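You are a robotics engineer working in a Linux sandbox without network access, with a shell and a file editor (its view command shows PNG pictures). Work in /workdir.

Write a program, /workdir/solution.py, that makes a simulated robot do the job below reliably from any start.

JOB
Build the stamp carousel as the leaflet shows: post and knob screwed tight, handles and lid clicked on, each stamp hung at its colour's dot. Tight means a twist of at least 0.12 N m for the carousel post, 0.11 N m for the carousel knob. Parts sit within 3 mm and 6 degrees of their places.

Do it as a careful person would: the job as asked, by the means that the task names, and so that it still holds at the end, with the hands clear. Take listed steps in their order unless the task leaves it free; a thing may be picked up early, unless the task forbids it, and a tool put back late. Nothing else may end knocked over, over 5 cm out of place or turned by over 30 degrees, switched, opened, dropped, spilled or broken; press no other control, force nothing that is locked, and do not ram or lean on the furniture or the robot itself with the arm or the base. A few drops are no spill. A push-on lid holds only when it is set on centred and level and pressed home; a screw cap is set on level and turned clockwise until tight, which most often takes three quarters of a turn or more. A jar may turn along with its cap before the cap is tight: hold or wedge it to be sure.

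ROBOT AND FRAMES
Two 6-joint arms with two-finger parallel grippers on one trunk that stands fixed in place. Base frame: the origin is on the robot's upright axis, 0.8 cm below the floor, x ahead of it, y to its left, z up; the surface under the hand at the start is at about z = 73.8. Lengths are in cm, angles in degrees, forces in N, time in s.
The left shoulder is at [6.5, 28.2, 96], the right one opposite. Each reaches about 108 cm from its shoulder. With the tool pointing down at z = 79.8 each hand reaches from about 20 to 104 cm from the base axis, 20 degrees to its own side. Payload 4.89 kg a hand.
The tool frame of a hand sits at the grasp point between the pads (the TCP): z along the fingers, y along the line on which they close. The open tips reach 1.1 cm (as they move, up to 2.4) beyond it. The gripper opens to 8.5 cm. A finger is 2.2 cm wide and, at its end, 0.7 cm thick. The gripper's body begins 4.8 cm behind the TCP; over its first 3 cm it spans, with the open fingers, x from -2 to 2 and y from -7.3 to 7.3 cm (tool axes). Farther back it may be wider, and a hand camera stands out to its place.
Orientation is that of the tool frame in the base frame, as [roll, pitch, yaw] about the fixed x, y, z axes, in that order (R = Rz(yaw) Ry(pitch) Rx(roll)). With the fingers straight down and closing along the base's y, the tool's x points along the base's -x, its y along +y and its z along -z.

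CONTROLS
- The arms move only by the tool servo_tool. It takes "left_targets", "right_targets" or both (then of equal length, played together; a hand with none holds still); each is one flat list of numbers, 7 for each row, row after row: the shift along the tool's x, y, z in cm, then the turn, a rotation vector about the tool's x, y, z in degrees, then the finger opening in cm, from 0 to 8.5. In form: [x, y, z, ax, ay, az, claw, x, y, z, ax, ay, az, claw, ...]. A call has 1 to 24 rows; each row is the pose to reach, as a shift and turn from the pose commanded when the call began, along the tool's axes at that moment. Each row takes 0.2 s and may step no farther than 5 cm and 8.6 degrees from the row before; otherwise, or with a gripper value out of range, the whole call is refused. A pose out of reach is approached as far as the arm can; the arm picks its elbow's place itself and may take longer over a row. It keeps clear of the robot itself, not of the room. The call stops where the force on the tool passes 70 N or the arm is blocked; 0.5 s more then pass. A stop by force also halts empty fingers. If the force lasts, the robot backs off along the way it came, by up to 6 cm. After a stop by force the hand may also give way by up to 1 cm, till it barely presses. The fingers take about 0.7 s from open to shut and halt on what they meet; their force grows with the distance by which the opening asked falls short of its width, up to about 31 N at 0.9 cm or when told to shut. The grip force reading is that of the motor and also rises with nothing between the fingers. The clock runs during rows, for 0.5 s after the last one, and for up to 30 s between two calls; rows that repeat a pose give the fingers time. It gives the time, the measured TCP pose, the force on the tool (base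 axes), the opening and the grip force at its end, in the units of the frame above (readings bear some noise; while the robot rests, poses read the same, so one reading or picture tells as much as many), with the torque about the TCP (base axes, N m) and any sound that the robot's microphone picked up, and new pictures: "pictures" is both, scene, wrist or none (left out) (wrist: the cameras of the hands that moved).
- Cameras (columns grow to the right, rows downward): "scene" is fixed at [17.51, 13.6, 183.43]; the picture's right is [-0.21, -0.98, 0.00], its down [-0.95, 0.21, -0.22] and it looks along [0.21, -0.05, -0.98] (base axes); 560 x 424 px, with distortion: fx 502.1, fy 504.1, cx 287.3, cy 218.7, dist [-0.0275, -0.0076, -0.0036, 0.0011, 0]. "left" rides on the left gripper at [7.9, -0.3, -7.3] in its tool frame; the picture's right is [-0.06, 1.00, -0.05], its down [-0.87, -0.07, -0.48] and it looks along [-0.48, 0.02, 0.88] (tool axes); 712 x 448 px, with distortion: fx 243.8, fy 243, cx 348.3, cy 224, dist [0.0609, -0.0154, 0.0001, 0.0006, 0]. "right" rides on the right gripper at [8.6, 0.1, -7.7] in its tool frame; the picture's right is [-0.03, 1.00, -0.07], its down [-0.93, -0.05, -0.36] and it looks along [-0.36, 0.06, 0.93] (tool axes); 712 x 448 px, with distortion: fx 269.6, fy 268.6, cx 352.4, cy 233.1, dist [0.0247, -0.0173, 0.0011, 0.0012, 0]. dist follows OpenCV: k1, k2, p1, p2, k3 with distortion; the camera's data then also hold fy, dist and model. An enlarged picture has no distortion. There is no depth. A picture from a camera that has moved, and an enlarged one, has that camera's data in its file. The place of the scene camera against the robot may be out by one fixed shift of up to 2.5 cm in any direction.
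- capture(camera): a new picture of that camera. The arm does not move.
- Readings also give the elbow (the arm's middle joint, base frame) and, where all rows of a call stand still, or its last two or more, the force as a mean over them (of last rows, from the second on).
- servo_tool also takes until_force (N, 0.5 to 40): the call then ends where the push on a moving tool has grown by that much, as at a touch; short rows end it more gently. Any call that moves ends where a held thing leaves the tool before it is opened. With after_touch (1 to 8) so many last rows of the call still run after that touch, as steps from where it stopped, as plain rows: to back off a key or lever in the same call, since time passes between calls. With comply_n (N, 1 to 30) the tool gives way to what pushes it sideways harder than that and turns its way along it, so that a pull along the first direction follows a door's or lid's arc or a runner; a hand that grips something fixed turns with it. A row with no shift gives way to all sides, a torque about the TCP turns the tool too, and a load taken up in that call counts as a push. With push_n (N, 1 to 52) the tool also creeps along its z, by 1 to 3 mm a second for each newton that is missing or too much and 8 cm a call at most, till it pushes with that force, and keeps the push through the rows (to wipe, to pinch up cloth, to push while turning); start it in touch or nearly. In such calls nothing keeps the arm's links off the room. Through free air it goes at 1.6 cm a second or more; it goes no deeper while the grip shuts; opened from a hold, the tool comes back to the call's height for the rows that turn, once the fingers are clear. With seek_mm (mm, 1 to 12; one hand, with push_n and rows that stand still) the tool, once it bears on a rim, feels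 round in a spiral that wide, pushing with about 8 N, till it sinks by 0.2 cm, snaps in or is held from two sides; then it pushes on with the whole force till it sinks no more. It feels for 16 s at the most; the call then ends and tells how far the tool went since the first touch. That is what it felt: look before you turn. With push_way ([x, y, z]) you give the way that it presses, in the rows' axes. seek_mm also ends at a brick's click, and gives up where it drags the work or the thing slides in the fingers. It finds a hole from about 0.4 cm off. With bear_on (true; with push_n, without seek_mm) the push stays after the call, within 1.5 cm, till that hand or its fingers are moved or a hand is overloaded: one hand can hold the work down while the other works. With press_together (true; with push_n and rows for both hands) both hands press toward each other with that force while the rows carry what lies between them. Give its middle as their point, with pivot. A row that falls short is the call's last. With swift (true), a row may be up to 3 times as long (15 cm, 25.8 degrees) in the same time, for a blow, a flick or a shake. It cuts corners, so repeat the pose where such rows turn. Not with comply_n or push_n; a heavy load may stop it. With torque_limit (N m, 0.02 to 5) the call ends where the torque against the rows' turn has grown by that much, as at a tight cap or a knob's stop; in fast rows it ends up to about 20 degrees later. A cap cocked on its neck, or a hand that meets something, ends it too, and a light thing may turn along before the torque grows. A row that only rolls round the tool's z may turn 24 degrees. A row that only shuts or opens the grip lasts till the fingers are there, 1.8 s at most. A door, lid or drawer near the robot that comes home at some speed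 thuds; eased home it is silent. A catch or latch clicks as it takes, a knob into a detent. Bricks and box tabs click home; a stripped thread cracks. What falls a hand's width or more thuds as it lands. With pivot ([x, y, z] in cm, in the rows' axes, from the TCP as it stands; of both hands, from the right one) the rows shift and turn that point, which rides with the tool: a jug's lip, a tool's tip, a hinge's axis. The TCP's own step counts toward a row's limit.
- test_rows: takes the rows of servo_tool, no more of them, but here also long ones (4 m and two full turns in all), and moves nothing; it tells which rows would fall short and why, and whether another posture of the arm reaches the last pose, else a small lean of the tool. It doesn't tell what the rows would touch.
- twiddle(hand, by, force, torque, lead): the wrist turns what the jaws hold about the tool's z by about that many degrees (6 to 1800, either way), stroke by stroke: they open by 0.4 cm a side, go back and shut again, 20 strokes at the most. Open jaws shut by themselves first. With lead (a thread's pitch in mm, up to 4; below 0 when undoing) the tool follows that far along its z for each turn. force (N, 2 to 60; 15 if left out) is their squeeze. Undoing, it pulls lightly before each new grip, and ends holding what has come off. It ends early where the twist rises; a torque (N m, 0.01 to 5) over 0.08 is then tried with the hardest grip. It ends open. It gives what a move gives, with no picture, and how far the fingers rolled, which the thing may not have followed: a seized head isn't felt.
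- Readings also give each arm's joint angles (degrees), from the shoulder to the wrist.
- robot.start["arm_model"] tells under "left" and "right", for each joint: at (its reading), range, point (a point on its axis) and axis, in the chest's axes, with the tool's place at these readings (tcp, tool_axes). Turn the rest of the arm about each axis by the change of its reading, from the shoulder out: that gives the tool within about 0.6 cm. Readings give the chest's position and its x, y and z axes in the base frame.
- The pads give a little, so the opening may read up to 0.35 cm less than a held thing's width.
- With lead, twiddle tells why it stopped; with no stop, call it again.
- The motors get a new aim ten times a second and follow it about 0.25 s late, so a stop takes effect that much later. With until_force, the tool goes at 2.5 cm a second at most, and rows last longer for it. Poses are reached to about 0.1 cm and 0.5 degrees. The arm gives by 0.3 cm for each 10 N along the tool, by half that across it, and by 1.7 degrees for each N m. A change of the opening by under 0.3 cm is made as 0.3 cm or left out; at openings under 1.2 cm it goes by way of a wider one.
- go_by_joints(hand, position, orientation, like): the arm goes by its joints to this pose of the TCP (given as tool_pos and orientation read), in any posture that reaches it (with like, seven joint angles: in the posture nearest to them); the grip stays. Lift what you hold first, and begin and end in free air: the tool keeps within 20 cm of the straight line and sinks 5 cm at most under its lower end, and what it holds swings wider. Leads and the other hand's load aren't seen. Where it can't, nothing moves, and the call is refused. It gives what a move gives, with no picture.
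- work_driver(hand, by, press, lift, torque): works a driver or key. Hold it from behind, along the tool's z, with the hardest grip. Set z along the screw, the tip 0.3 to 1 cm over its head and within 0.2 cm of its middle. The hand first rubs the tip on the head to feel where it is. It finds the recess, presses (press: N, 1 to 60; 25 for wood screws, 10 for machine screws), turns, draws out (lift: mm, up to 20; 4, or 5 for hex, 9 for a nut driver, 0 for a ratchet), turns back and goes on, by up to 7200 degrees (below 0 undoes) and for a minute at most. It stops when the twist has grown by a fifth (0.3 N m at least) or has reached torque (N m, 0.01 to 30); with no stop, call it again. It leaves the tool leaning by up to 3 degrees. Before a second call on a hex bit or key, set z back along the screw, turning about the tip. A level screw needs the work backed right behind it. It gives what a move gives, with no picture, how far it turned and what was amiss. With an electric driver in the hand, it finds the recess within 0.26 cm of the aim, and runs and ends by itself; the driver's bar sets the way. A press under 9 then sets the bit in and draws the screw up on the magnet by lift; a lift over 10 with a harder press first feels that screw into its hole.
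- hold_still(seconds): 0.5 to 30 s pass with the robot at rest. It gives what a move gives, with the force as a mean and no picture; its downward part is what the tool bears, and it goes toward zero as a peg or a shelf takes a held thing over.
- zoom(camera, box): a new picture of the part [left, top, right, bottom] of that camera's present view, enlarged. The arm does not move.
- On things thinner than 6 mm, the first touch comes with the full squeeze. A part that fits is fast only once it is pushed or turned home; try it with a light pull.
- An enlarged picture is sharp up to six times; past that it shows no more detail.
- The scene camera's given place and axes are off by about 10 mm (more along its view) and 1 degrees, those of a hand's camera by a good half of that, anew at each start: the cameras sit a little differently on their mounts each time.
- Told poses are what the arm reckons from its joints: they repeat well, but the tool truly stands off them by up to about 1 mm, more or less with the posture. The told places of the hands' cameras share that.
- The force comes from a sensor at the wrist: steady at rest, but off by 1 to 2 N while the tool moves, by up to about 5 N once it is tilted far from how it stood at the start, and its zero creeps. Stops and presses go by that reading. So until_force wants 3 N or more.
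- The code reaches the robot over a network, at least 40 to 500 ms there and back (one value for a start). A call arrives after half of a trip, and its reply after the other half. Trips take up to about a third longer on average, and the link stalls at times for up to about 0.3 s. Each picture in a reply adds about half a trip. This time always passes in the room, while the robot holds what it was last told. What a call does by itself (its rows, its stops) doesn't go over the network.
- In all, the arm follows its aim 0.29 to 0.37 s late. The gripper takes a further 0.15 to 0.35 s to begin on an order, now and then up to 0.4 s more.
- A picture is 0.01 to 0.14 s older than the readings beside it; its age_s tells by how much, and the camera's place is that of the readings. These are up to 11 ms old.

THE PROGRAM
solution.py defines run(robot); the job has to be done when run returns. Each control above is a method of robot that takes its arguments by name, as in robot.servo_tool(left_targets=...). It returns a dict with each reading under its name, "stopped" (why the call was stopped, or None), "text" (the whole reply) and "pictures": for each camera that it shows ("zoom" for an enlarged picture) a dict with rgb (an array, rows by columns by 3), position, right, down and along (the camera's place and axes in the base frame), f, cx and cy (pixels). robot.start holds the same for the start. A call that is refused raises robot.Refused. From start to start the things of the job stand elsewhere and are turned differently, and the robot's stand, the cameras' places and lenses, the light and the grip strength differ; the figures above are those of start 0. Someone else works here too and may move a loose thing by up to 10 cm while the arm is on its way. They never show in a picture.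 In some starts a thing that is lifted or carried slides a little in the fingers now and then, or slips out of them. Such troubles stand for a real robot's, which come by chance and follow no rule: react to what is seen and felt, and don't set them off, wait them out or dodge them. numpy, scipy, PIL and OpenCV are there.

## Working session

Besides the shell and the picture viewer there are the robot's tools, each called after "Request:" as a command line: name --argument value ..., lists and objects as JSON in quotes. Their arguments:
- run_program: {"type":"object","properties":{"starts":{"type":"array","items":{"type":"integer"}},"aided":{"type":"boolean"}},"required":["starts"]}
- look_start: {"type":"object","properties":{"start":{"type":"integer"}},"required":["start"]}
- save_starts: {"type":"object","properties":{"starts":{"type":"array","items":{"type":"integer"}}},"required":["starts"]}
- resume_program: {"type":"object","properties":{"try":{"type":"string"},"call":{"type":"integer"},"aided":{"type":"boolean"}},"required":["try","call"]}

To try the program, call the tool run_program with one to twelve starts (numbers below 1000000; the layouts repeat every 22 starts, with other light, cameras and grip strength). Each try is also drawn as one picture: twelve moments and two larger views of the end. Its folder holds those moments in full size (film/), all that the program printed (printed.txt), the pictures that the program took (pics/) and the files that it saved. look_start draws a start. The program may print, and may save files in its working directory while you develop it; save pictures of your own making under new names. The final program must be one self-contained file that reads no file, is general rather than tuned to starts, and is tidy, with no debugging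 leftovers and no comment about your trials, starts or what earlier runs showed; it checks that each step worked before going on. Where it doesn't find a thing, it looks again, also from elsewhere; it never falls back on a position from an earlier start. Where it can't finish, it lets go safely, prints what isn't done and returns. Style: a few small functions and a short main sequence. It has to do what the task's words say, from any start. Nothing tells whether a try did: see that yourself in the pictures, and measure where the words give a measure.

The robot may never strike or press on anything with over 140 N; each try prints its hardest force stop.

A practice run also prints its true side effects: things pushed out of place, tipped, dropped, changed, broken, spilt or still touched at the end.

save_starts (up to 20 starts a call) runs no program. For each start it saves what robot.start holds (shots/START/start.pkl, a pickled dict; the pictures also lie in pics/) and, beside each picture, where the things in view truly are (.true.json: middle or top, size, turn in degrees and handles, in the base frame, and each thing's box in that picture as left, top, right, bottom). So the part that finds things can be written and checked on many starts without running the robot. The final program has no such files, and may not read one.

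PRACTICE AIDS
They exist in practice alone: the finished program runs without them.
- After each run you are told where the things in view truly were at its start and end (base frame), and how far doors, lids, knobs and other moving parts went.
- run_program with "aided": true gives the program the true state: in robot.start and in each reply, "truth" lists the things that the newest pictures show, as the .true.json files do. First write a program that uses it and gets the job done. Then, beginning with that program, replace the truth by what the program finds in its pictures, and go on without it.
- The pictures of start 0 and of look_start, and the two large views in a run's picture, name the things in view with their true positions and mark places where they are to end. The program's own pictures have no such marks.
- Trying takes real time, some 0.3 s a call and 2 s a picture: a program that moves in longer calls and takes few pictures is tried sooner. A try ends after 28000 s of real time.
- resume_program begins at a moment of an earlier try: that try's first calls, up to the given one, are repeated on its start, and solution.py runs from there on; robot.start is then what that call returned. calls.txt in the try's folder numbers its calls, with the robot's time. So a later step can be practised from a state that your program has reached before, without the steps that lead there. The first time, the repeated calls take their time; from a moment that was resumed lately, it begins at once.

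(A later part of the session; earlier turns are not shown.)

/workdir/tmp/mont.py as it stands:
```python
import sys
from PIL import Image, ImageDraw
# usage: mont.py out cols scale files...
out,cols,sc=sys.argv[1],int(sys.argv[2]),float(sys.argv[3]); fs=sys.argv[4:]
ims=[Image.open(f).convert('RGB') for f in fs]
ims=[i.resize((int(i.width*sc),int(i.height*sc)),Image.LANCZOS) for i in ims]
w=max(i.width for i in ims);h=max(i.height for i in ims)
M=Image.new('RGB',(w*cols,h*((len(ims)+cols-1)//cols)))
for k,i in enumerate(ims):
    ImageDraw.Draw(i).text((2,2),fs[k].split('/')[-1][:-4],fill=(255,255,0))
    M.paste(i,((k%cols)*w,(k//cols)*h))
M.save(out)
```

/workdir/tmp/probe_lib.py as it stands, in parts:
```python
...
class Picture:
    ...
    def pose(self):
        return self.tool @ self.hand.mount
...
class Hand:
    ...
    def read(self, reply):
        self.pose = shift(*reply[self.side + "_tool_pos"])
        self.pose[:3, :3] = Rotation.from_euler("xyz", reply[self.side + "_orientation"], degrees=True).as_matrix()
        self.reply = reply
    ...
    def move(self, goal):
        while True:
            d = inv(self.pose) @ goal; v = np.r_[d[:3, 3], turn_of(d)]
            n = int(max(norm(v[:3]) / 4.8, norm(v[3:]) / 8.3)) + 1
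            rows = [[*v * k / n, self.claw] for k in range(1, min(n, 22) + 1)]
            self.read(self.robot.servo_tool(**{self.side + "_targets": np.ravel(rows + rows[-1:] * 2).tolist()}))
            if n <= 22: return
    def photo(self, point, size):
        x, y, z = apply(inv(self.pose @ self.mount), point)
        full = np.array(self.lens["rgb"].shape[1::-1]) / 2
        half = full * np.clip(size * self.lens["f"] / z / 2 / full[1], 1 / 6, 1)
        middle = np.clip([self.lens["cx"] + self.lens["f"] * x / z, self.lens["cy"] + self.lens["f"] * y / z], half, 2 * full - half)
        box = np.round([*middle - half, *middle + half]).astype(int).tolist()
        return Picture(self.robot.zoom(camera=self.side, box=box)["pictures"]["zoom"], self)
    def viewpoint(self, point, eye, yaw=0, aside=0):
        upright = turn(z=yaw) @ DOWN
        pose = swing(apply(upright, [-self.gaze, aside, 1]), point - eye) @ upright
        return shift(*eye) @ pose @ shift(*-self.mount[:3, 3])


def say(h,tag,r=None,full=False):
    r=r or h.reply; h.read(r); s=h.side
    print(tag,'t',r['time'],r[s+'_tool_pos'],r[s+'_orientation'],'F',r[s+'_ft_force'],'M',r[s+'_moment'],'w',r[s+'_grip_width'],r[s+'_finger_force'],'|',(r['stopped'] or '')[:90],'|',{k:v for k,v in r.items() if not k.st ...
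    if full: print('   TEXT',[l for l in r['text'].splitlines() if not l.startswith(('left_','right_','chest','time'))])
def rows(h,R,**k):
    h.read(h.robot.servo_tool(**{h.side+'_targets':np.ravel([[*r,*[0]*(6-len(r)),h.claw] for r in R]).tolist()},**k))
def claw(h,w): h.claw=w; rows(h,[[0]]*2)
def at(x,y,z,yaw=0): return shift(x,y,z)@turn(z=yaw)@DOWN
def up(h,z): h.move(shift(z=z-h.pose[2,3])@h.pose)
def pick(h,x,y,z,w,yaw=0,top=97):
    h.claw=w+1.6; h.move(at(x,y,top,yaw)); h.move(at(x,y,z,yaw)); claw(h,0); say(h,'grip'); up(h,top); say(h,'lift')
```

View /workdir/tmp/a.png

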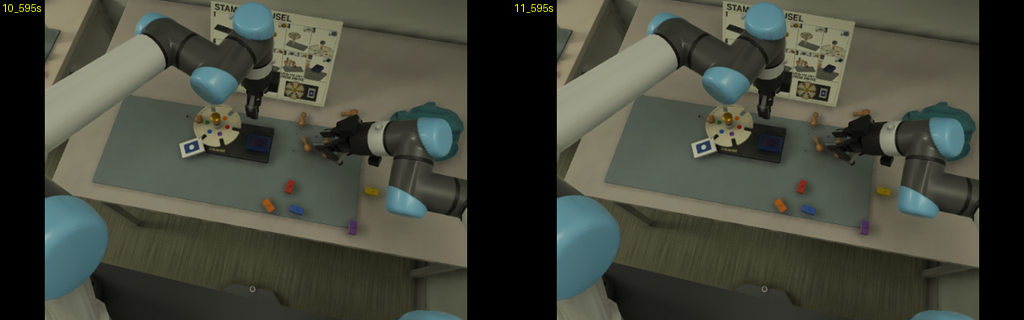

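```bash
cd /workdir && cat > tmp/t.py <<'E'
def tr(r,n): return [(t['centre'],t['yaw'],t['tilt']) for t in r.get('truth',[]) if n in t['name']]
def run(robot):
    L,R=Hand(robot,'left'),Hand(robot,'right')
    sv=robot.servo_tool
    def servo(**k):
        r=sv(**k)
        if r.get('heard') or (r['stopped'] and 'as was asked' not in r['stopped']): print('!!',r['time'],r.get('heard'),r['stopped'])
        return r
    robot.servo_tool=servo
    S=np.array([61.275,18.06,75.37])
    for i in range(5):
        robot.hold_still(seconds=25); r=robot.capture(camera='left'); print(tr(r,'green'),tr(r,'disc'))
    F=np.array([61.748,5.878,75.37])
    R.move(R.viewpoint(F,F+[-8,-30,22],75)); up(L,103)
    L.claw=7; L.move(at(58.285,36.056,100)); L.move(at(58.285,36.056,81)); (c,y,_),=tr(robot.capture(camera='left'),'pad'); print(c,y)
    pick(L,*c[:2],74.03+2.1+.55,4.85,y+90,81); L.photo(L.pose[:3,3]-[0,0,2],9); L.move(at(46,33,84)); L.move(at(46,6,84,92.2))
    L.move(at(*F[:2],84,92.2)); L.move(at(*F[:2],F[2]+2.65+1.2,92.2)); R.photo(F,10); L.photo(L.pose[:3,3]-[0,0,2],9); print(tr(robot.capture(camera='left'),'pad'))
E
python3 - <<'E'
s=open('/workdir/tmp/t.py').read()
s=s[:s.index("; L.move(at(46,33,84))")]+'''; up(L,98)
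    L.move(at(*F[:2],98,2.2)); L.move(at(*F[:2],F[2]+2.65+1.2,2.2)); R.photo(F,10); L.photo(L.pose[:3,3]-[0,0,2],9); (c,y,_),=tr(robot.capture(camera='left'),'pad'); print(c,y)
    L.move(at(*(2*F-c)[:2],F[2]+2.65+1.2,2.2+(-87.8-y)))
    rows(L,[[0,0,1.5*k/23] for k in range(1,24)],until_force=4); say(L,'pad %.2f'%(F[2]+2.65))
    if L.pose[2,3]>F[2]+2.85: rows(L,[[0]]*3,push_n=6,seek_mm=3); say(L,'seek')
    claw(L,5.8); up(L,100); R.photo(F,10)
    pick(L,46.5,51.2,74.03+2.1+.25,5,79.1-90,80); L.photo(L.pose[:3,3]-[0,0,2],9); L.move(at(46,6,80,2.2)); say(L,'carry')
    L.move(at(46,0,84,2.2)); L.move(at(F[0],0,84,2.2)); L.move(at(*F[:2],84,2.2)); L.move(at(*F[:2],F[2]+2.35+2.4,2.2)); R.photo(F,10); L.photo(L.pose[:3,3]-[0,0,2],9)
    rows(L,[[0,0,1.6*k/23] for k in range(1,24)],until_force=4); say(L,'lid %.2f'%(F[2]+2.35+1.1))
    for f in (6,9,12,15):
        rows(L,[[0]]*8,push_n=f); say(L,'push %d'%f)
        if 'heard' in L.reply: break
    claw(L,6); up(L,100); R.photo(F,10); r=robot.capture(camera='left'); print(tr(r,'pad'),tr(r,'green'),tr(r,'disc'))
'''
open('/workdir/tmp/t.py','w').write(s)
E
cat tmp/probe_lib.py tmp/t.py > solution.py
```

```text
(no output)
```

Request:
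resume_program --try "016_start5" --call 195 --aided true

```text
start 5: the program ran to its end; ended at 740 s after 59 calls; force stops 0; side effects: none; picture: runs/017_start5/film.png
truly, at the start (base frame, cm): brass bearing middle [47.2, 29.3, 74.5], turned 74.0 degrees; slotted disc middle [59.4, 47.9, 75.0], turned -134.0 degrees; grey collar middle [51.7, 11.8, 74.5], turned -33.0 degrees; red stamp block middle [49.7, -6.7, 75.2], turned -9.0 degrees; orange stamp block middle [42.5, -1.7, 75.2], turned -133.0 degrees; yellow stamp block middle [53.8, -31.2, 74.7], turned 89.0 degrees; green stamp block middle [53.5, -15.8, 75.2], turned -119.0 degrees; blue stamp block middle [43.1, -10.0, 75.2], turned 84.0 degrees; purple stamp block middle [41.4, -26.9, 75.2], turned -177.0 degrees; small ink pad middle [58.3, 36.1, 74.9], turned -97.0 degrees; carousel post middle [65.8, 29.3, 79.6], turned 40.0 degrees; carousel knob middle [47.5, 8.4, 75.4], turned -133.0 degrees; stamp handle middle [73.2, -6.1, 74.9], turned -3.0 degrees; stamp handle middle [67.3, -14.9, 75.1], turned 1.0 degrees; stamp handle middle [79.3, -21.0, 74.5], turned 34.0 degrees; stamp handle middle [64.4, -8.7, 75.1], turned 29.0 degrees
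truly, at the end (base frame, cm): slotted disc middle [61.3, 18.5, 83.6], turned -91.0 degrees; grey collar middle [61.3, 18.5, 85.0], turned -37.0 degrees; red stamp block middle [49.6, -6.7, 75.2], turned -9.0 degrees; orange stamp block middle [42.5, -1.7, 75.2], turned -133.0 degrees; yellow stamp block middle [53.8, -31.2, 74.7], turned 89.0 degrees; blue stamp block middle [43.1, -10.0, 75.2], turned 84.0 degrees; purple stamp block middle [41.4, -26.9, 75.2], turned -177.0 degrees; small ink pad middle [62.2, 5.8, 76.4], turned -87.0 degrees; carousel post middle [61.3, 18.5, 81.0], turned -19.0 degrees; carousel knob middle [61.3, 18.5, 86.9], turned -142.0 degrees; stamp handle middle [73.2, -6.3, 74.9], turned -39.0 degrees; stamp handle middle [67.3, -15.0, 75.1], turned -64.0 degrees; stamp handle middle [79.3, -21.0, 74.5], turned 34.0 degrees; stamp handle middle [64.6, -9.0, 75.1], turned -44.0 degrees; stamp handle middle [63.4, -14.7, 75.1], turned -30.0 degrees; stamp handle middle [61.5, 23.8, 82.6], turned 25.0 degrees
[([61.6, 23.5, 79.4], 178.0, 0)] [([61.2, 18.0, 83.6], -93.0, 0)]
[([61.6, 23.5, 79.4], 178.0, 0)] [([61.2, 18.0, 83.6], -93.0, 0)]
[([61.6, 23.5, 79.4], 178.0, 0)] [([61.2, 18.0, 83.6], -93.0, 0)]
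[([61.6, 23.5, 79.4], 178.0, 0)] [([61.2, 18.0, 83.6], -93.0, 0)]
[([61.6, 23.5, 79.4], 178.0, 0)] [([61.2, 18.0, 83.6], -93.0, 0)]
[58.3, 36.1, 74.9] -97.0
grip t 683.6 [58.29, 36.08, 76.72] [-179.9, 0.1, 173.0] F [0.2, -0.2, 0.5] M [0.03, 0.02, 0.01] w 4.87 34.4 |  | {}
lift t 685.1 [58.29, 36.11, 80.98] [-179.9, 0.1, 173.0] F [0.1, -0.5, -0.2] M [0.09, 0.01, 0.0] w 4.87 34.4 |  | {}
[61.8, 5.6, 77.5] -88.0
pad 78.02 t 696.0 [61.73, 5.6, 79.42] [178.6, 0.4, -177.9] F [0.6, -2.3, 1.6] M [0.19, 0.02, -0.04] w 4.87 34.7 | stopped in row 4 (left hand): the force on the tool changed by as much as was asked; the c | {}
!! 698.8 None stopped in row 3 (left hand): it sank and bears again, or is held from two sides; the commanded pose is now the measured one
seek t 698.8 [61.76, 5.44, 78.74] [178.1, 0.2, -178.3] F [0.6, -0.6, 1.9] M [0.02, 0.06, 0.0] w 4.87 34.5 | stopped in row 3 (left hand): it sank and bears again, or is held from two sides; the comm | {'the left tool went since the first touch': [0.0, -0.16, -0.58]}
grip t 710.6 [46.51, 51.25, 76.38] [179.8, -0.3, 169.1] F [0.0, -0.7, 0.2] M [0.1, -0.02, 0.02] w 5.04 34.1 |  | {}
lift t 712.1 [46.5, 51.24, 79.96] [179.8, -0.3, 169.1] F [0.0, -0.3, -0.6] M [0.02, -0.01, 0.01] w 5.04 34.5 |  | {}
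carry t 715.8 [46.04, 5.97, 80.02] [179.9, 0.0, -177.8] F [0.2, 0.1, -0.4] M [-0.01, 0.0, 0.02] w 5.04 34.5 |  | {}
lid 78.82 t 725.1 [61.82, 5.77, 80.42] [179.4, 0.0, -177.8] F [0.4, -3.0, 2.4] M [0.23, 0.03, 0.02] w 5.04 34.5 | stopped in row 6 (left hand): the force on the tool changed by as much as was asked; the c | {}
push 6 t 727.5 [61.86, 5.76, 80.4] [179.7, 0.2, -177.8] F [-0.3, -3.2, 5.2] M [0.4, -0.04, 0.02] w 5.04 34.8 |  | {}
push 9 t 730.0 [61.83, 5.72, 80.26] [179.4, 0.2, -177.9] F [0.7, -4.1, 7.3] M [0.55, 0.04, -0.02] w 5.04 34.1 |  | {}
push 12 t 732.4 [61.8, 5.63, 79.83] [179.5, 0.2, -178.1] F [1.1, -7.0, 5.5] M [0.57, 0.01, -0.1] w 5.04 34.0 |  | {}
push 15 t 734.9 [61.82, 5.59, 79.34] [179.1, 0.3, -178.2] F [-0.4, -9.4, 13.9] M [0.86, -0.01, -0.11] w 5.04 34.4 |  | {}
[([62.2, 5.8, 76.4], -87.0, 5)] [([61.5, 23.8, 79.4], 178.0, 0)] [([61.3, 18.5, 83.6], -91.0, 0)]
```

```bash
cd /workdir && python3 tmp/mont.py tmp/a.png 4 0.45 $(ls runs/017_start5/pics/*zoom.png | tail -14)
```

```text
(no output)
```

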